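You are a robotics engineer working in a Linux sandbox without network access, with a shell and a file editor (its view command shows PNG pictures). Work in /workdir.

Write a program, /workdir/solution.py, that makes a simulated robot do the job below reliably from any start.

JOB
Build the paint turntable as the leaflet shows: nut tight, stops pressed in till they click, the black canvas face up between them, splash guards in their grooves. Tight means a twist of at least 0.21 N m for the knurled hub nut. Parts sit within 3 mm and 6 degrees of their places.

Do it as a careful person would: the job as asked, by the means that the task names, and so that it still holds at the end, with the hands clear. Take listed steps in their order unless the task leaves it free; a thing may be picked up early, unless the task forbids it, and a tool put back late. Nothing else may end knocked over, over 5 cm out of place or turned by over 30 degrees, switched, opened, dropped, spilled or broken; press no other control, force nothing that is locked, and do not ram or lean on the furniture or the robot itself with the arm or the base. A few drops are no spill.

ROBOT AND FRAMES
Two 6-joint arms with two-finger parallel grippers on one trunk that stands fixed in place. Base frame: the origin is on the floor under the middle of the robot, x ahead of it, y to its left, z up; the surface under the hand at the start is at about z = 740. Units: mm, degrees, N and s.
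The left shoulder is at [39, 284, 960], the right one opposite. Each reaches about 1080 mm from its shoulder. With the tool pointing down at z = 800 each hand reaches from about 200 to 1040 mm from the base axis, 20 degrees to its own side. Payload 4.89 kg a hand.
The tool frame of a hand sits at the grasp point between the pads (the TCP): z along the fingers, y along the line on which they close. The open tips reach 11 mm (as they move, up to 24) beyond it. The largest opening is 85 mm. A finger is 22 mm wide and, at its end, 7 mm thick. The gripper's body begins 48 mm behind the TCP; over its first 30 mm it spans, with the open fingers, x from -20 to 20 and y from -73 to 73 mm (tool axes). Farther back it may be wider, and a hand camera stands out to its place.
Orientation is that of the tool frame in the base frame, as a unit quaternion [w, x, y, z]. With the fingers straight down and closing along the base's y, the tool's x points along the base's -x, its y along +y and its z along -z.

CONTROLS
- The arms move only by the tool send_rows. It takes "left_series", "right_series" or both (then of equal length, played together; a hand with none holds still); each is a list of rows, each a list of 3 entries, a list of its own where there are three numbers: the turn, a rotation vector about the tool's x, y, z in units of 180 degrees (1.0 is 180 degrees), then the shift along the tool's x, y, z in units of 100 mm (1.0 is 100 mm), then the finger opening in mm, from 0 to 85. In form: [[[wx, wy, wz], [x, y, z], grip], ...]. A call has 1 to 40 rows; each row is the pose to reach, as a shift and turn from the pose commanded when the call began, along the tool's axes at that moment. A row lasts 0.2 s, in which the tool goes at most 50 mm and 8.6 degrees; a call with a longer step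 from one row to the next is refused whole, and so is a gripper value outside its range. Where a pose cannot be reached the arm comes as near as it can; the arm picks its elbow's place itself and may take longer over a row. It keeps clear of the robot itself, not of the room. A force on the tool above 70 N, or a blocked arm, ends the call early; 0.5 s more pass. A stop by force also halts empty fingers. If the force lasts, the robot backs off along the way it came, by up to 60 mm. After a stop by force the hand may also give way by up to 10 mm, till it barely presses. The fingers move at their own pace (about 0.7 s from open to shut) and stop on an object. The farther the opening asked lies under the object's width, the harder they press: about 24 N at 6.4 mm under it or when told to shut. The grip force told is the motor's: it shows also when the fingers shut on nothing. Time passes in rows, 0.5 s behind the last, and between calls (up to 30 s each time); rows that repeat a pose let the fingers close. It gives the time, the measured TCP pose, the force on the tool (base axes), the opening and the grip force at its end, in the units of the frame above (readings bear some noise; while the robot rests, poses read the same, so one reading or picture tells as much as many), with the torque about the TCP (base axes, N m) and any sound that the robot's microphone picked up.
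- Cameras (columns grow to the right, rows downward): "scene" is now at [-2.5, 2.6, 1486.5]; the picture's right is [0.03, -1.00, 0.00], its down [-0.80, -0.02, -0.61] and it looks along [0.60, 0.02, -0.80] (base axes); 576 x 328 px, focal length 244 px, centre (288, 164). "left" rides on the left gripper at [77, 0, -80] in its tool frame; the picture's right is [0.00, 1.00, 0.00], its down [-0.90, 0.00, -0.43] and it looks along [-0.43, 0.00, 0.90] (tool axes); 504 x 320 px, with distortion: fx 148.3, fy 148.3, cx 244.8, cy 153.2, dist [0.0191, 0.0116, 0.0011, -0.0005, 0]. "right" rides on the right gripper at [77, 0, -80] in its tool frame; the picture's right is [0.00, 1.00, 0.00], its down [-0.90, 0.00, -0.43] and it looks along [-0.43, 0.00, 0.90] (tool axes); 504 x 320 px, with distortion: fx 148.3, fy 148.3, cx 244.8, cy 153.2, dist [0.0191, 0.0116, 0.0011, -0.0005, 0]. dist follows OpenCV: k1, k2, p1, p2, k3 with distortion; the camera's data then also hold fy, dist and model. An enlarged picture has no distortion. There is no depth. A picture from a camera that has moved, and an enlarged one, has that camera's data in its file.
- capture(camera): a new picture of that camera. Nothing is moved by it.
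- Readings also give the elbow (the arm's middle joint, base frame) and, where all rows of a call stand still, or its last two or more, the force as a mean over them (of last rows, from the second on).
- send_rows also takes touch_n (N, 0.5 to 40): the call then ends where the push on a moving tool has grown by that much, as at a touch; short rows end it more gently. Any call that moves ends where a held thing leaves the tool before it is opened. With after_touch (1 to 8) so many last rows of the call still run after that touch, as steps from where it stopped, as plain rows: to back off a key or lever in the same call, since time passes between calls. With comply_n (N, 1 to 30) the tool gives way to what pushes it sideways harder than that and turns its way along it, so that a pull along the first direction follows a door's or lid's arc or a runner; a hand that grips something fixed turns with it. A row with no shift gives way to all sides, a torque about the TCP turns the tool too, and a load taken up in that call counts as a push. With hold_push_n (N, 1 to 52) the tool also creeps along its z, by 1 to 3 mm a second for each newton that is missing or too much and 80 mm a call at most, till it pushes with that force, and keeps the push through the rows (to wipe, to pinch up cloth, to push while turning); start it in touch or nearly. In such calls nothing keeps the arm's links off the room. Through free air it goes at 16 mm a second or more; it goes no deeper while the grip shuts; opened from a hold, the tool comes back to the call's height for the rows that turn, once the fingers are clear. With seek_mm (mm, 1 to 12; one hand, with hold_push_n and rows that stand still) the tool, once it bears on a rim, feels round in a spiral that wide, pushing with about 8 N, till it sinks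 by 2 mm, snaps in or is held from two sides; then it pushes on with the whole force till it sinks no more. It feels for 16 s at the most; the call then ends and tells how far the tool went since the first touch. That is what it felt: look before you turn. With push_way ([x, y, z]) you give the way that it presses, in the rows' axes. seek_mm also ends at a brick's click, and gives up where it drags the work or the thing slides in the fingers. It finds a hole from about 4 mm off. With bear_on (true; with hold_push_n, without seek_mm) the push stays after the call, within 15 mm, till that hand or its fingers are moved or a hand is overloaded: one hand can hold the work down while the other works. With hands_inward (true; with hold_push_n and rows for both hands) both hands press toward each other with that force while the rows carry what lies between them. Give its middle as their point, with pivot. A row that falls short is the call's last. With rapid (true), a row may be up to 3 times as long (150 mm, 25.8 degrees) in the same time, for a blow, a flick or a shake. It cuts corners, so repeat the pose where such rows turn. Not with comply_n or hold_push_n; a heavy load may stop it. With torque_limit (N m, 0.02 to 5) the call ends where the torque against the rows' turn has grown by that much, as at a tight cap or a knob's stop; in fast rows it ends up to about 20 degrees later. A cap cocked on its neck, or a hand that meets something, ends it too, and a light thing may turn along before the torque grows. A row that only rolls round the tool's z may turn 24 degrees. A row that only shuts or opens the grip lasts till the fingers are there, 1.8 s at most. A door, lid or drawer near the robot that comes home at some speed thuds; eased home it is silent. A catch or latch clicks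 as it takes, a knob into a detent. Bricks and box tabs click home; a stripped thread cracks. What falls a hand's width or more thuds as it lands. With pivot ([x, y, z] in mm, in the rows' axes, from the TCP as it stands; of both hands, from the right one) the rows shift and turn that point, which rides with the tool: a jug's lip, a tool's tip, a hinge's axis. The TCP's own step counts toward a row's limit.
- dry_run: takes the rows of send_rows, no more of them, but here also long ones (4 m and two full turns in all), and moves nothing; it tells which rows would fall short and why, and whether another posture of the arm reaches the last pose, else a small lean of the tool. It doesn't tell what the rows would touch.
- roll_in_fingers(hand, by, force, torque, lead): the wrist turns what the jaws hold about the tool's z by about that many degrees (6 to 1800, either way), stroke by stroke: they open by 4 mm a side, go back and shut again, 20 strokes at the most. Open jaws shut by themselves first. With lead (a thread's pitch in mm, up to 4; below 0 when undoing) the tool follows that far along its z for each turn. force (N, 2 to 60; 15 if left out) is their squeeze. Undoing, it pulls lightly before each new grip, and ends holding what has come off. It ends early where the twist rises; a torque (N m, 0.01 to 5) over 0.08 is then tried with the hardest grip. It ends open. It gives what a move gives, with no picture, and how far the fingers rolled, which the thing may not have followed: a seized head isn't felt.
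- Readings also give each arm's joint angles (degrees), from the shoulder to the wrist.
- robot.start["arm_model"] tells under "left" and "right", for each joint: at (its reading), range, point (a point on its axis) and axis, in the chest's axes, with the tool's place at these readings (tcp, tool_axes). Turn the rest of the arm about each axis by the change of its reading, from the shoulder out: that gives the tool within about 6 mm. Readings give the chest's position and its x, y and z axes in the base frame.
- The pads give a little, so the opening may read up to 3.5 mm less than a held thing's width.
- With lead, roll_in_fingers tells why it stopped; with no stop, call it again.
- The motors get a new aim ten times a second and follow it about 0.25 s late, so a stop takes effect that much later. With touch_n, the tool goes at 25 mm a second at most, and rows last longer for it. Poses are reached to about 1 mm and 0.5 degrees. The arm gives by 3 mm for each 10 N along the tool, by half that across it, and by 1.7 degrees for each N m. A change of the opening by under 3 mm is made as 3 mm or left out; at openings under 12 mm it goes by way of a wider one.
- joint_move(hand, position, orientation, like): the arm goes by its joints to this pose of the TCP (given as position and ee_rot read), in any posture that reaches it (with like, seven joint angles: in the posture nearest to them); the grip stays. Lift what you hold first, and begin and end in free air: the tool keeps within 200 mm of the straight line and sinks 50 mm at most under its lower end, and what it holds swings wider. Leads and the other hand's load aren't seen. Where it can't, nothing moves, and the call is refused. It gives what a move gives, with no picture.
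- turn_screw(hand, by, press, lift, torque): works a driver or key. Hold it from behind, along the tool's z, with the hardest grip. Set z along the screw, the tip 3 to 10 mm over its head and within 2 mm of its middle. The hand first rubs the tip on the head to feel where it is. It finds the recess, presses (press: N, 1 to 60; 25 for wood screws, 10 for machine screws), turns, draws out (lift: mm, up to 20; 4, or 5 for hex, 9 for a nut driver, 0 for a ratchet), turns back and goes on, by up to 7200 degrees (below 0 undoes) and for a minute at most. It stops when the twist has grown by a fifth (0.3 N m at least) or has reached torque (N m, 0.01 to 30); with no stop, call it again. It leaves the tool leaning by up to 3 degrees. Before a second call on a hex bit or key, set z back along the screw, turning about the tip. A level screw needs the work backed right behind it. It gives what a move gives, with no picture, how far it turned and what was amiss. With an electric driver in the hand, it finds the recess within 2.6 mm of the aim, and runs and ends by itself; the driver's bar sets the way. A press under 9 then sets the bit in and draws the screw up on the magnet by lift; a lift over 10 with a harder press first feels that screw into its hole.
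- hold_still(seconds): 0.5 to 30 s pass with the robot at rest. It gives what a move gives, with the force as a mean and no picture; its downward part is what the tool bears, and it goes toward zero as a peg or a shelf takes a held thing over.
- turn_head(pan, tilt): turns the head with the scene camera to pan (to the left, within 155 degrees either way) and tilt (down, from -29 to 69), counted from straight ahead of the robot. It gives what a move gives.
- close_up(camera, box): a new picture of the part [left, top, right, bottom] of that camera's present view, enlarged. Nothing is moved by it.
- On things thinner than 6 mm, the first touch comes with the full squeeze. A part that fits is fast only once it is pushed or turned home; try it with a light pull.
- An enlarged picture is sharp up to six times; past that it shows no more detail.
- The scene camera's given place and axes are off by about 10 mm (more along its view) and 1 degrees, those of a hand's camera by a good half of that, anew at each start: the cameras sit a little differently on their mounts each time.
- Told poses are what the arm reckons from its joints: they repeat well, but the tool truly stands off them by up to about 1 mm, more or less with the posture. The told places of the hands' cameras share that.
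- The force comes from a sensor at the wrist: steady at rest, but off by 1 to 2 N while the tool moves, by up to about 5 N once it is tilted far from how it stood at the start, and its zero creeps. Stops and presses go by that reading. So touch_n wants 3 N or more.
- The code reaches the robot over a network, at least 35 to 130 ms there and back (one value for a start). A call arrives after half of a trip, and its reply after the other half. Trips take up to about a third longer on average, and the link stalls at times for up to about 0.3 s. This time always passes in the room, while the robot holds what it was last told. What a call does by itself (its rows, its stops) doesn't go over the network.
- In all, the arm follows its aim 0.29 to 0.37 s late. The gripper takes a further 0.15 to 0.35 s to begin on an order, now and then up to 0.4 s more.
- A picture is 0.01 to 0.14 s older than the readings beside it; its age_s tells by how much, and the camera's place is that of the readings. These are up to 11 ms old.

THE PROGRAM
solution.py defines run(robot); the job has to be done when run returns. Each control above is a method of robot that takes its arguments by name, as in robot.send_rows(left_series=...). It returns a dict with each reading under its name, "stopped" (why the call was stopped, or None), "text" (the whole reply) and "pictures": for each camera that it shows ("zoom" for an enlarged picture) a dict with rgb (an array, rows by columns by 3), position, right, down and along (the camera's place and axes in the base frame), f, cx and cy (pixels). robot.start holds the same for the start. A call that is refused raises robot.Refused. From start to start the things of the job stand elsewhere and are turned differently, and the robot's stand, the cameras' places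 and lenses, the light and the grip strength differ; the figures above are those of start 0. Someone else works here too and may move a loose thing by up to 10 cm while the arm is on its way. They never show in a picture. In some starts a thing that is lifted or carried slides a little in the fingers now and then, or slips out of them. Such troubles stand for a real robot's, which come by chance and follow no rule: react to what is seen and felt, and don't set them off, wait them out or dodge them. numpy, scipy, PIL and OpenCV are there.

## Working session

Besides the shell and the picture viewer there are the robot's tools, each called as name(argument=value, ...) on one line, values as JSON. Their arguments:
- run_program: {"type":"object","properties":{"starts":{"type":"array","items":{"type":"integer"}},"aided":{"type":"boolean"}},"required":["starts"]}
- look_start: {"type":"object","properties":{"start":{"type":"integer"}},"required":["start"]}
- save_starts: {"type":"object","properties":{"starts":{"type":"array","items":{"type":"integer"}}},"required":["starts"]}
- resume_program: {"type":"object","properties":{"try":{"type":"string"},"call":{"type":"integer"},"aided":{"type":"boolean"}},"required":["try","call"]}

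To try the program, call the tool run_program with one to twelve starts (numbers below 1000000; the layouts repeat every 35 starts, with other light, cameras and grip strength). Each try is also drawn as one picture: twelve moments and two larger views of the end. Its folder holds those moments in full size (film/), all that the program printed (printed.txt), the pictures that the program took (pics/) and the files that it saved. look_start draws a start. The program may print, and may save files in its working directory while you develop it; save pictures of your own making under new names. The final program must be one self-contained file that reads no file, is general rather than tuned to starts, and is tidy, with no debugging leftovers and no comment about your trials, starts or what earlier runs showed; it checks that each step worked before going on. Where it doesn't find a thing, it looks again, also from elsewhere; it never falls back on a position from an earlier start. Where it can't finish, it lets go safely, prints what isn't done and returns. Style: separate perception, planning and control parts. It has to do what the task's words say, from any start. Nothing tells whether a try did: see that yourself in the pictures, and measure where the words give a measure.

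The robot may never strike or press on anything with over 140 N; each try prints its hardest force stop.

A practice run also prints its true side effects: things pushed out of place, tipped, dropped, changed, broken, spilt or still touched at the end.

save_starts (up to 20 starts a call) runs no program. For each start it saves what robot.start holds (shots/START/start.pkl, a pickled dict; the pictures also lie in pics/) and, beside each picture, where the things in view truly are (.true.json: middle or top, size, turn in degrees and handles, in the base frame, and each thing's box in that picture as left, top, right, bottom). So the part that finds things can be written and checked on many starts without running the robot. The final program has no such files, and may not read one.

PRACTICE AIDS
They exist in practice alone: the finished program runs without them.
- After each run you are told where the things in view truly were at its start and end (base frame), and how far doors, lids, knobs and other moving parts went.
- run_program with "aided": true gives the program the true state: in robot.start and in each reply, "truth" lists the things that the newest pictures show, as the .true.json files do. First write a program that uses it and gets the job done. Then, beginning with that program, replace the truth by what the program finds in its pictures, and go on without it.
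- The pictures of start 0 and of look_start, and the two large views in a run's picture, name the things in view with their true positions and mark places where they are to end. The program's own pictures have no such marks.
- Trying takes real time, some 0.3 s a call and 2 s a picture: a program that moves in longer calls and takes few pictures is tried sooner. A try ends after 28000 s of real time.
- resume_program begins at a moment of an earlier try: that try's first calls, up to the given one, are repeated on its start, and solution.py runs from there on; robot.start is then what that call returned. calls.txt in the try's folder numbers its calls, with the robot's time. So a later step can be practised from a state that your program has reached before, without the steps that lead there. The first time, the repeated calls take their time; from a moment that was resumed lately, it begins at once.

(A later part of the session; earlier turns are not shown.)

View /workdir/v/a.png

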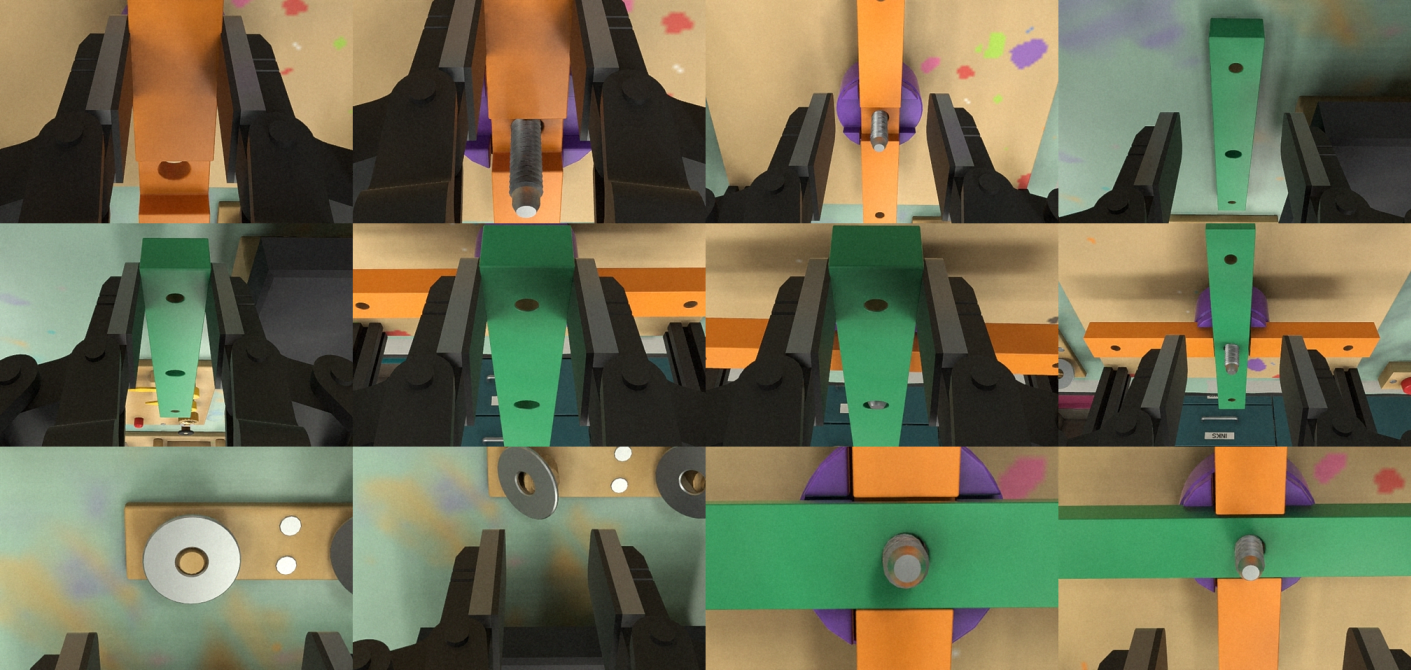

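```bash
cd /workdir && ls -la && cat src/a_head.py src/b_geom.py src/e_kin.py
```

```text
total 96
drwxr-xr-x  8 agent agent  4096 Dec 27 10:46 .
drwxr-xr-x 22 root  root   4096 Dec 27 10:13 ..
-rw-r--r--  1 agent agent  1412 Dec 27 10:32 dv.py
-rw-r--r--  1 agent agent  4261 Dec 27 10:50 exp_lib.py
-rw-r--r--  1 agent agent  2724 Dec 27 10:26 lib0.py
-rw-r--r--  1 agent agent  3127 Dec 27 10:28 meas.py
-rw-r--r--  1 agent agent    72 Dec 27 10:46 mk_exp.sh
-rw-r--r--  1 agent agent   471 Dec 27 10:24 mont.py
drwxr-xr-x  2 agent agent  4096 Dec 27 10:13 pics
-rw-r--r--  1 agent agent  1063 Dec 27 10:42 reach_lib.py
-rw-r--r--  1 agent agent  1737 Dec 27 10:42 reach_test.py
-rw-r--r--  1 agent agent  2066 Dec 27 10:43 reach_test2.py
drwxr-xr-x 13 agent agent  4096 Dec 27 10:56 runs
drwxr-xr-x 21 agent agent  4096 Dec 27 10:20 shots
-rw-r--r--  1 agent agent 16658 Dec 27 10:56 solution.py
drwxr-xr-x  2 agent agent  4096 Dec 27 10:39 src
drwxr-xr-x  3 agent agent  4096 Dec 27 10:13 start0
-rw-r--r--  1 agent agent  1256 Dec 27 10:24 truth_list.py
drwxr-xr-x  2 agent agent  4096 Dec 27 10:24 v
"""Builds the paint turntable of the leaflet with two arms and their hand cameras.

Parts of this file: geometry, perception, planning, control, and the job's steps.
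Units are mm, degrees, N and s; places are in the robot's base frame.
"""
import itertools
import math

import cv2
import numpy as np
from scipy import ndimage
from scipy.optimize import least_squares
from scipy.spatial.transform import Rotation

# ======================================================================================
# Geometry
# ======================================================================================

EX, EY, EZ = np.eye(3)
TOOL_DOWN = np.diag([-1.0, 1.0, -1.0])


def vec(*values):
    return np.array(values, float)


def unit(v):
    return v / np.linalg.norm(v, axis=-1, keepdims=True)


def rot(rotvec):
    """Rotation matrix of a rotation vector in degrees."""
    return Rotation.from_rotvec(rotvec, degrees=True).as_matrix()


def rotvec_of(R):
    return Rotation.from_matrix(R).as_rotvec(degrees=True)


def heading(yaw):
    return vec(math.cos(math.radians(yaw)), math.sin(math.radians(yaw)), 0.0)


def wrap(angle, period=360.0):
    return (angle + period / 2) % period - period / 2


class Pose:
    """A rigid placement: axes R and origin p."""

    def __init__(self, p=(0.0, 0.0, 0.0), R=None):
        self.p = np.array(p, float)
        self.R = np.eye(3) if R is None else np.array(R, float)

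    def __matmul__(self, other):
        return Pose(self.p + self.R @ other.p, self.R @ other.R)

    def __call__(self, points):
        return np.asarray(points, float) @ self.R.T + self.p

    def inv(self):
        return Pose(-self.R.T @ self.p, self.R.T)

    def shifted(self, by):
        return Pose(self.p + by, self.R)

    def raised(self, dz):
        return self.shifted(dz * EZ)

    def at_height(self, z):
        return self.raised(z - self.p[2])

    def turned(self, rotvec, about=None):
        """Turned by a rotation vector of the outer frame, about a point (its own origin by default)."""
        about = self.p if about is None else about
        Q = rot(rotvec)
        return Pose(about + Q @ (self.p - about), Q @ self.R)

    def toward(self, other, t):
        return Pose(self.p + t * (other.p - self.p), self.R @ rot(t * rotvec_of(self.R.T @ other.R)))

    def gap(self, other):
        """Distance and angle to another pose."""
        return np.linalg.norm(other.p - self.p), np.linalg.norm(rotvec_of(self.R.T @ other.R))

    @property
    def yaw(self):
        return math.degrees(math.atan2(self.R[1, 0], self.R[0, 0]))

    @property
    def tilt(self):
        return math.degrees(math.acos(np.clip(self.R[2, 2], -1, 1)))


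def upright(x, y, z, yaw=0.0):
    return Pose((x, y, z), rot(yaw * EZ))


def tool_down(p, yaw=0.0, lean=0.0):
    """A tool pointing down, its camera on the side opposite to heading(yaw), its tip leant toward that heading."""
    return Pose(p, rot(yaw * EZ) @ rot(-lean * EY) @ TOOL_DOWN)


class Box:
    """A solid box with half sizes along the axes of a pose."""

    def __init__(self, pose, half):
        self.pose, self.half = pose, np.array(half, float)

    @classmethod
    def spanning(cls, low, high):
        low, high = np.array(low, float), np.array(high, float)
        return cls(Pose((low + high) / 2), np.abs(high - low) / 2)

    def placed(self, pose):
        return Box(pose @ self.pose, self.half)

    def distance(self, points):
        d = np.abs((points - self.pose.p) @ self.pose.R) - self.half
        return np.linalg.norm(np.maximum(d, 0), axis=-1) + np.minimum(d.max(axis=-1), 0)

    def hides(self, eye, points, slack=0.15):
        """Which of the points lie behind this solid, as seen from the eye."""
        o, d = (eye - self.pose.p) @ self.pose.R, (points - eye) @ self.pose.R
        d = np.where(np.abs(d) < 1e-9, 1e-9, d)
        a, b = (slack - self.half - o) / d, (self.half - slack - o) / d
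        return np.maximum(np.minimum(a, b).max(axis=1), 0) < np.minimum(np.maximum(a, b).min(axis=1), 1)


class Cylinder:
    """A solid cylinder round the z axis of a pose, with its radius and half height."""

    def __init__(self, pose, radius, half):
        self.pose, self.radius, self.half = pose, radius, half

    @classmethod
    def spanning(cls, radius, low, high, x=0.0, y=0.0):
        return cls(Pose((x, y, (low + high) / 2)), radius, (high - low) / 2)

    def placed(self, pose):
        return Cylinder(pose @ self.pose, self.radius, self.half)

    def distance(self, points):
        q = (points - self.pose.p) @ self.pose.R
        d = np.stack([np.hypot(q[..., 0], q[..., 1]) - self.radius, np.abs(q[..., 2]) - self.half], -1)
        return np.linalg.norm(np.maximum(d, 0), axis=-1) + np.minimum(d.max(axis=-1), 0)

    def hides(self, eye, points, slack=0.15):
        o, d = (eye - self.pose.p) @ self.pose.R, (points - eye) @ self.pose.R
        d = np.where(np.abs(d) < 1e-9, 1e-9, d)
        a, b = (d[:, :2] ** 2).sum(axis=1), d[:, :2] @ o[:2]
        disc = b * b - a * (o[:2] @ o[:2] - (self.radius - slack) ** 2)
        root = np.sqrt(np.maximum(disc, 0))
        low, high = (slack - self.half - o[2]) / d[:, 2], (self.half - slack - o[2]) / d[:, 2]
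        enter = np.maximum(np.maximum((-b - root) / a, np.minimum(low, high)), 0)
        leave = np.minimum(np.minimum((-b + root) / a, np.maximum(low, high)), 1)
        return (disc > 0) & (enter < leave)


# ======================================================================================
# Planning: the arms' kinematics and clearances
# ======================================================================================

SHOULDER = vec(60.0, 420.0, 960.0)
UPPER_ARM, FOREARM, WRIST_LINK, HAND_LENGTH = 425.0, 392.0, 100.0, 242.0
UPPER_ARM_OFFSET, FOREARM_OFFSET, HAND_OFFSET = 138.0, 7.0, 134.0
JOINT_LOW = vec(-165, -90, 9, -62, -165, -171)
JOINT_HIGH = vec(165, 108, 160, 268, 165, 171)
MIRROR = {"left": vec(1, 1, 1), "right": vec(1, -1, 1)}


def tip_reach(opening):
    """How far the fingertips reach beyond the TCP."""
    return math.sqrt(57.15 ** 2 - (opening / 2 - 4.9) ** 2) - 32.0


def _arm_plane(swivel):
    """Returns the normal of the arm's plane and a function from an angle off the vertical to a direction in it."""
    out = heading(-swivel)
    return np.cross(EZ, out), lambda t: math.sin(math.radians(t)) * out + math.cos(math.radians(t)) * EZ


def _wrist_axes(q):
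    normal, way = _arm_plane(q[0])
    slope = q[1] + q[2] - q[3] + 90
    z = math.sin(math.radians(q[4])) * way(slope + 90) - math.cos(math.radians(q[4])) * normal
    return way(slope), z


def solve_joints(side, tool, flipped=False, near_roll=0.0):
    """The six joint angles for a tool pose, or None; flipped picks the wrist that lies over a level tool."""
    m = MIRROR[side]
    p, R = tool.p * m, tool.R * np.outer(m, m)
    wrist = p - HAND_LENGTH * R[:, 2] - SHOULDER
    span = math.hypot(wrist[0], wrist[1])
    if span < HAND_OFFSET + 40:
        return None
    swivel = -math.degrees(math.atan2(wrist[1], wrist[0]) + math.asin(HAND_OFFSET / span))
    normal, way = _arm_plane(swivel)
    sign = -1 if flipped else 1
    bend = sign * math.degrees(math.acos(np.clip(-R[:, 2] @ normal, -1, 1)))
    slope = math.degrees(math.atan2(sign * R[:, 2] @ way(90), sign * R[2, 2])) - 90
    end = wrist - WRIST_LINK * way(slope)
    r, h = end @ way(90), end[2]
    cosine = (r * r + h * h - UPPER_ARM ** 2 - FOREARM ** 2) / (2 * UPPER_ARM * FOREARM)
    if abs(cosine) > 1:
        return None
    elbow = math.acos(cosine)
    lift = math.atan2(r, h) - math.atan2(FOREARM * math.sin(elbow), UPPER_ARM + FOREARM * math.cos(elbow))
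    lift, elbow = math.degrees(lift), math.degrees(elbow)
    pitch = wrap(lift + elbow + 90 - slope - 103) + 103
    x0 = -way(slope)
    roll = -math.degrees(math.atan2(R[:, 0] @ np.cross(R[:, 2], x0), R[:, 0] @ x0))
    return vec(swivel, lift, elbow, pitch, bend, near_roll + wrap(roll - near_roll))


def tool_pose(side, q):
    """The tool pose at these joint angles."""
    normal, way = _arm_plane(q[0])
    a, z = _wrist_axes(q)
    p = (SHOULDER - HAND_OFFSET * normal + UPPER_ARM * way(q[1]) + FOREARM * way(q[1] + q[2])
         + WRIST_LINK * a + HAND_LENGTH * z)
    m = MIRROR[side]
    return Pose(p * m, np.c_[-a, np.cross(a, z), z] @ rot(-q[5] * EZ) * np.outer(m, m))


def joints_allowed(q):
    return q is not None and bool(np.all(q >= JOINT_LOW) and np.all(q <= JOINT_HIGH)) and abs(q[4]) > 12


def _chain(start, end, count, radius):
    return np.c_[np.linspace(start, end, count), np.full(count, radius)]


def link_balls(side, q):
    """Balls (x, y, z, radius) that cover the arm from the shoulder to the gripper's body."""
    normal, way = _arm_plane(q[0])
    a, z = _wrist_axes(q)
    upper = SHOULDER - UPPER_ARM_OFFSET * normal
    elbow = SHOULDER - FOREARM_OFFSET * normal + UPPER_ARM * way(q[1])
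    w1 = elbow + FOREARM * way(q[1] + q[2])
    w2 = w1 - (HAND_OFFSET - FOREARM_OFFSET) * normal
    w3 = w2 + WRIST_LINK * a
    balls = np.vstack([
        _chain(upper, upper + UPPER_ARM * way(q[1]), 9, 60.0), _chain(elbow, w1, 15, 42.0),
        _chain(w1 + 22 * normal, w2, 7, 42.0), _chain(w2 - 22 * a, w3, 6, 42.0),
        _chain(w3 - 32 * z, w3 + 112 * z, 9, 40.0)])
    balls[:, :3] *= MIRROR[side]
    return balls


def gripper_balls(opening):
    """Balls in the tool frame that cover the fingers, their links and the camera."""
    tip, half = tip_reach(opening), opening / 2
    knuckle = vec(0, 54 + 0.14 * opening, -72 - 0.09 * opening)
    parts = [_chain((x, half + 3.5, tip - 3.5), (x, half + 3.5, tip - 36), 6, 3.5) for x in (-7.5, 0, 7.5)]
    parts += [_chain((0, half + 7, tip - 13), (0, half + 8, tip - 40), 4, 6.5),
              _chain((0, half + 21, tip - 54), knuckle, 5, 13.0), _chain(knuckle, (0, 30, -88), 3, 12.0),
              _chain((0, 12, -70), (0, 24, -88), 2, 21.0)]
    finger = np.vstack(parts)
    extras = np.vstack([_chain((82, 0, -93), (45, 0, -114), 3, 19.0), _chain((-45, 0, -90), (-45, 0, -106), 2, 17.0)])
    return np.vstack([finger, finger * vec(1, -1, 1, 1), extras])


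def clearance(balls, solids):
    return min((float((s.distance(balls[:, :3]) - balls[:, 3]).min()) for s in solids), default=1e3)


def placed_balls(balls, pose):
    return np.c_[pose(balls[:, :3]), balls[:, 3]]
```

```bash
cd /workdir && cat exp_lib.py mk_exp.sh && cat dv.py mont.py truth_list.py && cat solution.py | tail -120
```

```text
class Arm:
    def __init__(s, robot, side):
        s.robot, s.side = robot, side
        s.read(robot.start); s.aim = s.pose; s.grip = min(85.0, s.width) if robot.start[side+'_grasp_force']<3 else 0.0
    def read(s, r):
        s.last = r; g = lambda k: r[s.side + '_' + k]
        w, x, y, z = g('ee_rot')
        s.pose = Pose(g('position'), Rotation.from_quat([x, y, z, w]).as_matrix())
        s.width, s.force, s.torque, s.gf = g('gripper_width'), np.array(g('force')), np.array(g('torque')), g('grasp_force')
        s.q = np.delete(np.array(g('joint angles')), 2)
        return r
    def row(s, pose, grip):
        d = s.aim.inv() @ pose
        return [(rotvec_of(d.R) / 180).tolist(), (d.p / 100).tolist(), float(grip)]
    def follow(s, poses, step=45, turn=8, hold=0, grip=None, **kw):
        if grip is not None: s.grip = grip
        path, at = [], s.aim
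        for p in poses:
            d, a = at.gap(p); n = max(1, math.ceil(d / step), math.ceil(a / turn))
            path += [at.toward(p, k / n) for k in range(1, n + 1)]; at = p
        path += [path[-1]] * hold
        for i in range(0, len(path), 40):
            part = path[i:i + 40]
            r = s.read(s.robot.send_rows(**{s.side + '_series': [s.row(p, s.grip) for p in part]}, **kw))
            if r['stopped'] and 'touch_n' not in kw: s.say('STOP')
            if r['stopped'] or 'hold_push_n' in kw or 'comply_n' in kw:
                s.aim = s.pose; break
            s.aim = part[-1]
        return r
    def go(s, pose, **kw):
        r = s.follow([pose], **kw)
        if not r['stopped'] and not ({'touch_n','hold_push_n','comply_n','torque_limit'} & set(kw)):
            d, a = s.pose.gap(pose)
            if (d > 1.1 or a > 0.6) and np.linalg.norm(s.force)<4.5:
                s.aim = s.pose; r = s.follow([pose])
        return r
    def arc(s, target, flipped=False):
        q0 = solve_joints(s.side, s.aim, s.q[4] < 0, s.q[5]); q1 = solve_joints(s.side, target, flipped)
        assert joints_allowed(q1), (q1, target.p)
        fine = [tool_pose(s.side, q0 + t * (q1 - q0)) for t in np.linspace(0, 1, 200)]
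        out, at = [], fine[0]
        for a, b in zip(fine, fine[1:]):
            d, an = at.gap(b)
            if d > 45 or an > 8: out.append(a); at = a
        s.follow(out + [target]); return s.go(target) if s.pose.gap(target)[0]>1.1 else None
    def travel(s, target, z=900):
        if s.aim.p[2] < z - 5: s.go(s.reachable(s.aim.at_height(z)))
        s.arc(s.reachable(target.at_height(max(z, target.p[2])))); return s.go(target)
    def reachable(s, pose):
        back = unit((SHOULDER * MIRROR[s.side] - pose.p) * vec(1, 1, 0))
        for k in range(30):
            if joints_allowed(solve_joints(s.side, pose.shifted(5 * k * back))): return pose.shifted(5 * k * back)
        raise ValueError(pose.p)
    def jaws(s, w): return s.follow([s.aim], grip=w)
    def say(s, tag=''):
        extra = [l for l in s.last['text'].split('\n') if l.split(':')[0].replace('left_', '').replace('right_', '') not in ('time_s', 'position', 'ee_rot', 'force', 'torque', 'gripper_width', 'grasp_force', 'joint angles', 'elbow', 'chest position', 'chest axes', 'head pan, tilt') and 'allow a turn' not in l and 'mean force' not in l]
        print('%5.0f'%s.last['time_s'], tag, s.side[0], s.pose.p, 'w', s.width, 'gf', s.gf, 'F', s.force, 'T', s.torque, ' | '.join(extra).replace('the force on the tool changed by as much as was asked; the commanded pose now lies on the row\'s line, as far along as the tool got','touch')[:400])
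    def look(s, P, mag):
        q = s.pose.inv()(P) - vec(77, 0, -80); z = q @ vec(-0.43, 0, 0.903)
        u, v = 244.8 + 148.3 * q[1] / z, 153.2 + 148.3 * (q @ vec(-0.903, 0, -0.43)) / z
        a, b = 252 / mag, 160 / mag
        u, v = np.clip(u, a + .01, 504 - a - .01), np.clip(v, b + .01, 320 - b - .01)
        r = s.robot.close_up(camera=s.side, box=[float(x) for x in (u - a, v - b, u + a, v + b)])
        s.truth = r.get('truth'); return r
def tr(t, *names):
    t = t['things'] if isinstance(t, dict) else t
    return ' ; '.join('%s %s y%d t%d z%s'%(x['name'][-10:], [int(c) for c in x['centre']], x['yaw'], x['tilt'], [int(c) for c in x['foot_top_z']]) for x in t if any(n in x['name'] for n in names))
cat src/a_head.py src/b_geom.py src/e_kin.py exp_lib.py - > solution.py
import json, numpy as np, cv2
def load(p):
    d=json.load(open(p[:-4]+'.json')); 
    for k in ('position','right','down','along'): d[k]=np.array(d[k],float)
    d['rgb']=cv2.imread(p)[:,:,::-1].copy(); return d
def ray(c,u,v):
    if 'dist' in c and c['dist'] is not None:
        K=np.array([[c['f'],0,c['cx']],[0,c.get('fy',c['f']),c['cy']],[0,0,1]])
        x,y=cv2.undistortPoints(np.array([[[u,v]]],float),K,np.array(c['dist'],float))[0,0]
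    else: x,y=(u-c['cx'])/c['f'],(v-c['cy'])/c['f']
    return c['along']+x*c['right']+y*c['down']
def onz(c,u,v,z):
    r=ray(c,u,v); return c['position']+r*(z-c['position'][2])/r[2]
def tri(obs):
    A=np.zeros((3,3)); b=np.zeros(3)
    for c,u,v in obs:
        r=ray(c,u,v); r/=np.linalg.norm(r); M=np.eye(3)-np.outer(r,r); A+=M; b+=M@c['position']
    return np.linalg.solve(A,b)
def project(c,P):
    P=np.asarray(P,float); d=P-c['position']; z=d@c['along']; x=(d@c['right'])/z; y=(d@c['down'])/z
    if c.get('dist') is not None:
        k1,k2,p1,p2,k3=c['dist']; r2=x*x+y*y; g=1+k1*r2+k2*r2*r2
        x,y=x*g+2*p1*x*y+p2*(r2+2*x*x), y*g+p1*(r2+2*y*y)+2*p2*x*y
    return c['cx']+c['f']*x, c['cy']+c['f']*y
def ortho(c,z,x0,x1,y0,y1,s):
    X,Y=np.meshgrid(np.arange(x1,x0,-s),np.arange(y1,y0,-s),indexing='ij')
    u,v=project(c,np.stack([X,Y,np.full_like(X,z,dtype=float)],-1))
    return cv2.remap(c['rgb'],u.astype('f4'),v.astype('f4'),cv2.INTER_CUBIC)
import sys,cv2,numpy as np
out,cols,scale=sys.argv[1],int(sys.argv[2]),float(sys.argv[3])
ims=[cv2.imread(p) for p in sys.argv[4:]]
h=max(i.shape[0] for i in ims); w=max(i.shape[1] for i in ims)
rows=(len(ims)+cols-1)//cols
M=np.zeros((rows*h,cols*w,3),np.uint8)
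for k,i in enumerate(ims): M[k//cols*h:k//cols*h+i.shape[0],k%cols*w:k%cols*w+i.shape[1]]=i
cv2.imwrite(out,cv2.resize(M,None,fx=scale,fy=scale,interpolation=cv2.INTER_CUBIC if scale>=1 else cv2.INTER_AREA))
import json,glob,sys,os
def truth(s):
    seen={}
    for c in ('scene','left','right'):
        f=f'shots/{s}/pics/000_{c}.true.json'
        if not os.path.exists(f): continue
        for t in json.load(open(f))['things']:
            seen[(t['name'],tuple(t['centre']))]=t
    return [seen[k] for k in sorted(seen)]
if __name__=='__main__':
  for s in sorted(int(x) for x in os.listdir('shots')):
    T=truth(s); out=[]
    for n,a in (('turntable base','base'),('black primed canvas','canv'),('wide washer','wash'),('canvas stop','stop'),('splash guard','guard'),('orange cross arm','or'),('green cross arm','gr'),('thrust bearing','bear'),('turntable hub','hub'),('knurled hub nut','nut')):
        L=[t for t in T if t['name']==n]
        if not L: out.append(a+' -'); continue
        t=L[-1]; out.append('%s %d,%d%s'%(a,t['centre'][0],t['centre'][1],('@%d'%t['yaw']) if a in('base','or','gr') or (a in('canv','guard') and abs(t['yaw'])!=180) else '')+(' TILT' if t['tilt'] else ''))
    print(s,'|'.join(out), {t['name'] for t in T}-{'turntable base','black primed canvas','wide washer','canvas stop','splash guard','orange cross arm','green cross arm','thrust bearing','turntable hub','knurled hub nut'} or '', min(t['foot_top_z'][0] for t in T))
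def gripper_balls(opening):
    """Balls in the tool frame that cover the fingers, their links and the camera."""
    tip, half = tip_reach(opening), opening / 2
    knuckle = vec(0, 54 + 0.14 * opening, -72 - 0.09 * opening)
    parts = [_chain((x, half + 3.5, tip - 3.5), (x, half + 3.5, tip - 36), 6, 3.5) for x in (-7.5, 0, 7.5)]
    parts += [_chain((0, half + 7, tip - 13), (0, half + 8, tip - 40), 4, 6.5),
              _chain((0, half + 21, tip - 54), knuckle, 5, 13.0), _chain(knuckle, (0, 30, -88), 3, 12.0),
              _chain((0, 12, -70), (0, 24, -88), 2, 21.0)]
    finger = np.vstack(parts)
    extras = np.vstack([_chain((82, 0, -93), (45, 0, -114), 3, 19.0), _chain((-45, 0, -90), (-45, 0, -106), 2, 17.0)])
    return np.vstack([finger, finger * vec(1, -1, 1, 1), extras])


def clearance(balls, solids):
    return min((float((s.distance(balls[:, :3]) - balls[:, 3]).min()) for s in solids), default=1e3)


def placed_balls(balls, pose):
    return np.c_[pose(balls[:, :3]), balls[:, 3]]


class Arm:
    def __init__(s, robot, side):
        s.robot, s.side = robot, side
        s.read(robot.start); s.aim = s.pose; s.grip = min(85.0, s.width) if robot.start[side+'_grasp_force']<3 else 0.0
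    def read(s, r):
        s.last = r; g = lambda k: r[s.side + '_' + k]
        w, x, y, z = g('ee_rot')
        s.pose = Pose(g('position'), Rotation.from_quat([x, y, z, w]).as_matrix())
        s.width, s.force, s.torque, s.gf = g('gripper_width'), np.array(g('force')), np.array(g('torque')), g('grasp_force')
        s.q = np.delete(np.array(g('joint angles')), 2)
        return r
    def row(s, pose, grip):
        d = s.aim.inv() @ pose
        return [(rotvec_of(d.R) / 180).tolist(), (d.p / 100).tolist(), float(grip)]
    def follow(s, poses, step=45, turn=8, hold=0, grip=None, **kw):
        if grip is not None: s.grip = grip
        path, at = [], s.aim
        for p in poses:
            d, a = at.gap(p); n = max(1, math.ceil(d / step), math.ceil(a / turn))
            path += [at.toward(p, k / n) for k in range(1, n + 1)]; at = p
        path += [path[-1]] * hold
        for i in range(0, len(path), 40):
            part = path[i:i + 40]
            r = s.read(s.robot.send_rows(**{s.side + '_series': [s.row(p, s.grip) for p in part]}, **kw))
            if r['stopped'] and 'touch_n' not in kw: s.say('STOP')
            if r['stopped'] or 'hold_push_n' in kw or 'comply_n' in kw:
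                s.aim = s.pose; break
            s.aim = part[-1]
        return r
    def go(s, pose, **kw):
        r = s.follow([pose], **kw)
        if not r['stopped'] and not ({'touch_n','hold_push_n','comply_n','torque_limit'} & set(kw)):
            d, a = s.pose.gap(pose)
            if (d > 1.1 or a > 0.6) and np.linalg.norm(s.force)<4.5:
                s.aim = s.pose; r = s.follow([pose])
        return r
    def arc(s, target, flipped=False):
        q0 = solve_joints(s.side, s.aim, s.q[4] < 0, s.q[5]); q1 = solve_joints(s.side, target, flipped)
        assert joints_allowed(q1), (q1, target.p)
        fine = [tool_pose(s.side, q0 + t * (q1 - q0)) for t in np.linspace(0, 1, 200)]
        out, at = [], fine[0]
        for a, b in zip(fine, fine[1:]):
            d, an = at.gap(b)
            if d > 45 or an > 8: out.append(a); at = a
        s.follow(out + [target]); return s.go(target) if s.pose.gap(target)[0]>1.1 else None
    def travel(s, target, z=900):
        if s.aim.p[2] < z - 5: s.go(s.reachable(s.aim.at_height(z)))
        s.arc(s.reachable(target.at_height(max(z, target.p[2])))); return s.go(target)
    def reachable(s, pose):
        back = unit((SHOULDER * MIRROR[s.side] - pose.p) * vec(1, 1, 0))
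        for k in range(30):
            if joints_allowed(solve_joints(s.side, pose.shifted(5 * k * back))): return pose.shifted(5 * k * back)
        raise ValueError(pose.p)
    def jaws(s, w): return s.follow([s.aim], grip=w)
    def say(s, tag=''):
        extra = [l for l in s.last['text'].split('\n') if l.split(':')[0].replace('left_', '').replace('right_', '') not in ('time_s', 'position', 'ee_rot', 'force', 'torque', 'gripper_width', 'grasp_force', 'joint angles', 'elbow', 'chest position', 'chest axes', 'head pan, tilt') and 'allow a turn' not in l and 'mean force' not in l]
        print('%5.0f'%s.last['time_s'], tag, s.side[0], s.pose.p, 'w', s.width, 'gf', s.gf, 'F', s.force, 'T', s.torque, ' | '.join(extra).replace('the force on the tool changed by as much as was asked; the commanded pose now lies on the row\'s line, as far along as the tool got','touch')[:400])
    def look(s, P, mag):
        q = s.pose.inv()(P) - vec(77, 0, -80); z = q @ vec(-0.43, 0, 0.903)
        u, v = 244.8 + 148.3 * q[1] / z, 153.2 + 148.3 * (q @ vec(-0.903, 0, -0.43)) / z
        a, b = 252 / mag, 160 / mag
        u, v = np.clip(u, a + .01, 504 - a - .01), np.clip(v, b + .01, 320 - b - .01)
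        r = s.robot.close_up(camera=s.side, box=[float(x) for x in (u - a, v - b, u + a, v + b)])
        s.truth = r.get('truth'); return r
def tr(t, *names):
    t = t['things'] if isinstance(t, dict) else t
    return ' ; '.join('%s %s y%d t%d z%s'%(x['name'][-10:], [int(c) for c in x['centre']], x['yaw'], x['tilt'], [int(c) for c in x['foot_top_z']]) for x in t if any(n in x['name'] for n in names))
def run(robot):
    L,R=Arm(robot,'left'),Arm(robot,'right')
    R.travel(tool_down([450,-420,1150]))
    S=vec(655,-10,0)
    hy=[t for t in (robot.start['truth']['things'] if isinstance(robot.start['truth'],dict) else robot.start['truth']) if t['name']=='turntable hub'][0]['yaw']
    def pick(P,dia,tipz,yaw=0):
        t=tool_down([P[0],P[1],tipz+tip_reach(dia)],yaw)
        L.grip=min(85,dia+16); L.travel(t.raised(55)); L.look(P,5)
        L.go(t,step=5,touch_n=6); L.jaws(dia-8); L.go(t.raised(50),step=15); L.look(L.pose([0,0,20]),4); L.say('lifted')
    def put(dia,tipz,name,h=45):
        t=tool_down([S[0],S[1],tipz+tip_reach(dia)])
        L.travel(t.shifted([60,0,h])); L.look(S+[0,0,tipz+20],6)
        L.go(t.raised(h)); L.go(t.raised(-3),step=3,touch_n=4); L.say('down')
        L.jaws(dia+10); L.go(t.shifted([0,0,60])); L.look(S+[0,0,tipz+10],5); print(tr(L.truth,name))
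    pick([841,121,759],34,756.5); put(34,757,'wash')
    pick([351,44,745],40,742,0); put(40,761,'bear')
    pick([452,41,768],56,746,wrap(hy,90)); put(56,776,'hub')
    L.travel(tool_down([450,380,950]))
    def bar(C,yaw,off,lean,pyaw,name):
        d=heading(yaw); t=tool_down([0,0,0],yaw,lean); t.p=vec(C[0],C[1],742+11*math.sin(math.radians(lean)))-off*d-t.R[:,2]*25
        R.grip=38; R.travel(R.reachable(t.raised(40)),z=920); R.look(vec(*C,754)-40*d,3)
        R.go(t,step=5,touch_n=6); R.jaws(16); R.say('grip'); R.go(R.reachable(t.raised(50)),step=15); R.look(R.pose([-30,0,20]),3); print(tr(R.truth,name))
        rel=upright(C[0],C[1],740,yaw).inv()@t
        t=upright(S[0],S[1],794,pyaw)@rel
        R.travel(t.raised(45),z=920); R.look(S+[0,0,827],4)
        R.go(t.raised(-4),step=2,touch_n=3); R.say('down'); R.look(S+[0,0,800],4);print(tr(R.truth,name,'e hub'))
        R.jaws(36); R.go(t.raised(60)); R.look(S+[0,0,800],3); print(tr(R.truth,name,'e hub'))
    bar((939,-91),4,50,0,0,'orange')
    bar((990,-38),0,80,20,90,'green')
    R.travel(tool_down([450,-420,1150]),z=950)
    pick([841,49,759],34,756.5); put(34,806.5,'wash')
    L.go(L.aim.raised(20))
```

View /workdir/start0/pics/000_scene.png

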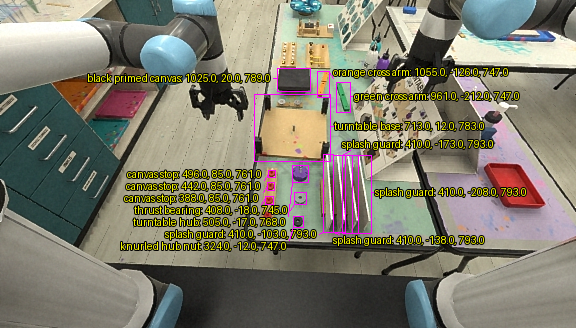

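```bash
cd /workdir && python3 truth_list.py; ls runs runs/012_start18 runs/012_start18/pics; cat runs/012_start18/printed.txt; cat reach_lib.py
```

```text
0 base 713,12@-93|canv 1025,20|wash 891,71|stop 496,85|guard 410,-103|or 1055,-126@167|gr 961,-212@-174|bear 408,-18|hub 505,-17|nut 324,-12  740.0
1 base 701,-146@-92|canv 1025,-30|wash 891,21|stop 496,35|guard 410,-153|or 1023,-172@-145|gr 1001,-271@-1|bear 760,56|hub 501,-90|nut 366,-88  740.0
2 base 655,-60@180|canv 975,20|wash 841,71|stop 446,85|guard 360,-103|or 981,-98@-166|gr 992,-226@144|bear 360,-46|hub 459,-36|nut 261,19  740.0
3 base 655,-110@-180|canv 975,-30|wash 841,21|stop 446,35|guard 360,-153|or 936,-162@15|gr 1064,-268@9|bear 548,105|hub 458,-48|nut 356,-94  740.0
5 base 705,-110@-180|canv 1025,-30|wash 891,21|stop 496,35|guard 410,-153|or 988,77@-178|gr 1029,-166@9|bear 402,-51|hub 513,-73|nut 285,-66  740.0
6 base 655,90@180|canv 975,170|wash 841,221|stop 446,235|guard 360,47|or 915,22@179|gr 935,-45@178|bear 360,-215|hub 443,112|nut 282,163  740.0
7 base 655,-60@180|canv 975,20|wash 841,71|stop 446,85|guard 360,-103|or 916,-123@5|gr 1027,-241@-170|bear 434,156|hub 427,-26|nut 341,17  740.0
8 base 655,-10@-180|canv 975,70|wash 841,121|stop 446,135|guard 360,-53|or 946,-49@-18|gr 1045,-185@-167|bear 338,-231|hub 399,63|nut 265,45  740.0
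9 base 705,-110@-180|canv 1025,-30|wash 891,21|stop 496,35|guard 410,-153|or 1003,-178@156|gr 977,-343@109|bear 439,-354|hub 444,-65|nut 360,-78  740.0
10 base 705,-110@180|canv 1025,-30|wash 891,21|stop 496,35|guard 410,-153|or 979,-179@-27|gr 994,-264@0|bear 616,69|hub 449,-77|nut 335,-66  740.0
11 base 655,-10@180|canv 975,70|wash 841,121|stop 446,135|guard 360,-53|or 979,-82@-8|gr 942,-172@-161|bear 341,197|hub 417,40|nut 346,31  740.0
12 base 655,90@-180|canv 975,170|wash 841,221|stop 446,235|guard 360,47|or 979,56@9|gr 956,-100@-58|bear 326,138|hub 525,271|nut 244,125  740.0
13 base 655,-110@-180|canv 975,-30|wash 841,21|stop 446,35|guard 360,-153|or 965,-163@-168|gr 1014,-272@-5|bear 598,80|hub 421,-62|nut 254,-37  740.0
14 base 655,90@180|canv 975,170|wash 841,221|stop 446,235|guard 360,47|or 973,25@10|gr 983,-51@-176|bear 376,-139|hub 410,169|nut 376,101  740.0
15 base 673,144@91|canv 975,170|wash 841,221|stop 446,235|guard 360,47|or 966,73@19|gr 960,-87@-81|bear 324,-136|hub 369,112|nut 244,165  740.0
16 base 655,40@180|canv 975,120|wash 841,171|stop 446,185|guard 360,-3|or 979,-122@-34|gr 972,9@-17|bear 365,103|hub 470,102|nut 269,105  740.0
17 base 655,-10@180|canv 975,70|wash 841,121|stop 446,135|guard 360,-53|or 992,-19@-159|gr 1073,-174@172|bear 435,76|hub 464,0|nut 320,11  740.0
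18 base 655,-10@180|canv 975,70|wash 841,121|stop 446,135|guard 360,-53|or 939,-91@4|gr 990,-38@180|bear 351,44|hub 452,41|nut 262,43  740.0
19 base 705,-10@180|canv 1025,70|wash 891,121|stop 496,135|guard 410,-53|or 1024,-31@173|gr 1026,-151@-175|bear 405,61|hub 505,54|nut 327,63  740.0
runs:
002_start1
003_start0
004_start0
005_start2
006_start2
007_start0
008_start2
009_start0
010_start2
011_start2
012_start18

runs/012_start18:
calls.txt
film
film.png
pics
printed.txt
solution.py

runs/012_start18/pics:
000_left.json
000_left.png
000_right.json
000_right.png
000_scene.json
000_scene.png
006_zoom.json
006_zoom.png
011_zoom.json
011_zoom.png
016_zoom.json
016_zoom.png
022_zoom.json
022_zoom.png
029_zoom.json
029_zoom.png
034_zoom.json
034_zoom.png
039_zoom.json
039_zoom.png
045_zoom.json
045_zoom.png
051_zoom.json
051_zoom.png
056_zoom.json
056_zoom.png
061_zoom.json
061_zoom.png
067_zoom.json
067_zoom.png
078_zoom.json
078_zoom.png
083_zoom.json
083_zoom.png
089_zoom.json
089_zoom.png
092_zoom.json
092_zoom.png
096_zoom.json
096_zoom.png
103_zoom.json
103_zoom.png
108_zoom.json
108_zoom.png
115_zoom.json
115_zoom.png
118_zoom.json
118_zoom.png
122_zoom.json
122_zoom.png
133_zoom.json
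133_zoom.png
137_zoom.json
137_zoom.png
143_zoom.json
143_zoom.png
150_zoom.json
150_zoom.png
   11 STOP l [841.  121.2 780.2] w 22.8 gf 0.0 F [-0.1 -0.3  1. ] T [ 0.05 -0.02  0.03] stopped in row 1 (left hand): the held thing left the tool; the commanded pose is now the measured one
   12 lifted l [840.7 121.4 830.2] w 25.6 gf 0.0 F [ 0.2 -0.1 -0.1] T [0.02 0.04 0.  ] 
   21 down l [654.5 -10.  780.3] w 25.6 gf 0.1 F [ 0.2 -0.2  1.1] T [0.05 0.03 0.01] stopped in row 16 (left hand): touch
ide washer [841, 113, 758] y-179 t41 z[746, 770] ; ide washer [841, 49, 759] y180 t0 z[758, 760]
   36 lifted l [350.5  43.8 815.8] w 38.4 gf 27.1 F [-0.4  0.1 -1.3] T [-0.01 -0.07  0.  ] 
   46 down l [654.6 -10.1 781.5] w 38.4 gf 27.3 F [0.  0.2 0.2] T [-0.03 -0.01  0.02] stopped in row 16 (left hand): touch
st bearing [655, -11, 762] y-15 t0 z[757, 768]
   60 lifted l [451.8  40.4 815.8] w 56.0 gf 27.2 F [-0.1  0.2 -0.8] T [ 0.   -0.03  0.  ] 
   70 down l [655.3 -10.4 794. ] w 56.0 gf 26.9 F [-0.3  0.   1. ] T [ 0.03 -0.03  0.01] stopped in row 16 (left hand): touch
ntable hub [655, -11, 797] y90 t0 z[768, 825] ; ed hub nut [262, 43, 747] y0 t0 z[740, 754]
   90 grip r [889.2 -94.5 767. ] w 24.0 gf 27.3 F [ 0.5 -0.1 -0.3] T [0.01 0.06 0.01] 
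 cross arm [939, -91, 797] y4 t0 z[790, 804]
  103 down r [605.1 -10.  819.5] w 24.0 gf 27.5 F [ 0.2 -0.4  0.6] T [0.05 0.05 0.  ] stopped in row 25 (right hand): touch
ntable hub [655, -10, 797] y90 t1 z[768, 826] ;  cross arm [655, -10, 799] y0 t1 z[792, 807]
ntable hub [655, -10, 797] y90 t0 z[768, 825] ;  cross arm [655, -10, 799] y0 t0 z[792, 806]
  117 grip r [901.  -38.7 770. ] w 24.0 gf 27.4 F [-1.3 -0.8 -0.6] T [ 0.03 -0.19  0.05] 
 cross arm [991, -38, 796] y-180 t0 z[789, 804]
  131 down r [656.9 -97.2 840.4] w 24.0 gf 27.3 F [ 0.  -0.5 -2.2] T [0.01 0.02 0.04] the right forearm leant on something, up to 44 N | hardest press of base, trunk or arm so far: 44 N | stopped in row 21 (right hand): touch
ntable hub [655, -9, 797] y91 t2 z[767, 827] ;  cross arm [656, -8, 818] y-89 t0 z[811, 825]
ntable hub [655, -11, 797] y91 t0 z[768, 825] ;  cross arm [655, -10, 799] y-89 t0 z[792, 806]
  155 lifted l [840.2  48.8 830.9] w 26.0 gf 0.0 F [ 0.  -0.3 -0.2] T [ 0.05  0.01 -0.01] hardest press of base, trunk or arm so far: 44 N
  165 down l [654.7 -10.2 829.6] w 26.4 gf 0.2 F [-0.1 -0.3  1.1] T [ 0.08 -0.01  0.03] hardest press of base, trunk or arm so far: 44 N | stopped in row 16 (left hand): touch
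ide washer [841, 113, 758] y-179 t41 z[746, 770] ; ide washer [842, 42, 758] y178 t43 z[744, 772]
exec(open('src/a_head.py').read()+open('src/b_geom.py').read()+open('src/e_kin.py').read())
import os
from truth_list import truth
def scene(T):
    g=lambda n:[t for t in T if t['name']==n]
    cv=g('black primed canvas')[0]['centre']; F=Pose([cv[0]-1025,cv[1]-20,0])
    b=g('turntable base')[0]; B=upright(*b['centre'][:2],0,b['yaw'])
    table=Box.spanning([200,-1200,690],[2000,180,740]).placed(F)
    big=[Box(Pose([714,-333,873],rot(-63*EX)),[216,152,4]).placed(F),Box.spanning([498,-700,740],[930,-400,1008]).placed(F),Box.spanning([540,-700,740],[965,-510,1030]).placed(F),Box.spanning([1050,-430,740],[1280,-315,920]).placed(F),Box.spanning([290,-212,740],[530,-100,842]).placed(F)]
    small=[Box.spanning([-134.5,-134.5,740],[134.5,134.5,757]).placed(B)]+[Box(Pose([i*122.5,j*122.5,790]),[12,12,37]).placed(B) for i in(-1,1) for j in (-1,1)]+[Box.spanning([874,-20,740],[908,90,760]).placed(F),Box.spanning([1000,-51,740],[1060,90,780]).placed(F)]
    canvas=Box.spanning([950,-55,780],[1100,95,798]).placed(F)
    return g,F,B,table,big,small,canvas
```

```bash
cd /workdir && sed -n 100,160p runs/012_start18/calls.txt | cut -c1-150; ls v; cat runs/012_start18/pics/122_zoom.json
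```

```text
100 134.0 s send_rows
101 134.1 s close_up
102 136.0 s send_rows
103 139.1 s send_rows
104 139.9 s send_rows
105 140.8 s send_rows
106 141.7 s send_rows
107 146.0 s send_rows
108 148.0 s send_rows
109 148.8 s send_rows
110 148.9 s close_up
111 151.7 s send_rows
112 153.6 s send_rows
113 155.1 s send_rows
114 155.1 s close_up
115 156.2 s send_rows
116 157.7 s send_rows
117 158.5 s send_rows
118 159.4 s send_rows
119 159.4 s close_up
120 160.5 s send_rows
121 164.6 s send_rows
122 165.8 s send_rows
123 166.9 s send_rows
124 167.7 s send_rows
125 167.8 s close_up
126 168.7 s send_rows
a.png
b.png
{"position": [656.2, -197.4, 932.8], "right": [-1.0, -0.005, 0.0011], "down": [-0.0027, 0.6992, 0.7149], "along": [-0.0044, 0.7149, -0.6992], "f": 445.8, "cx": 251.7, "cy": 87.6, "age_s": 0.042}
```

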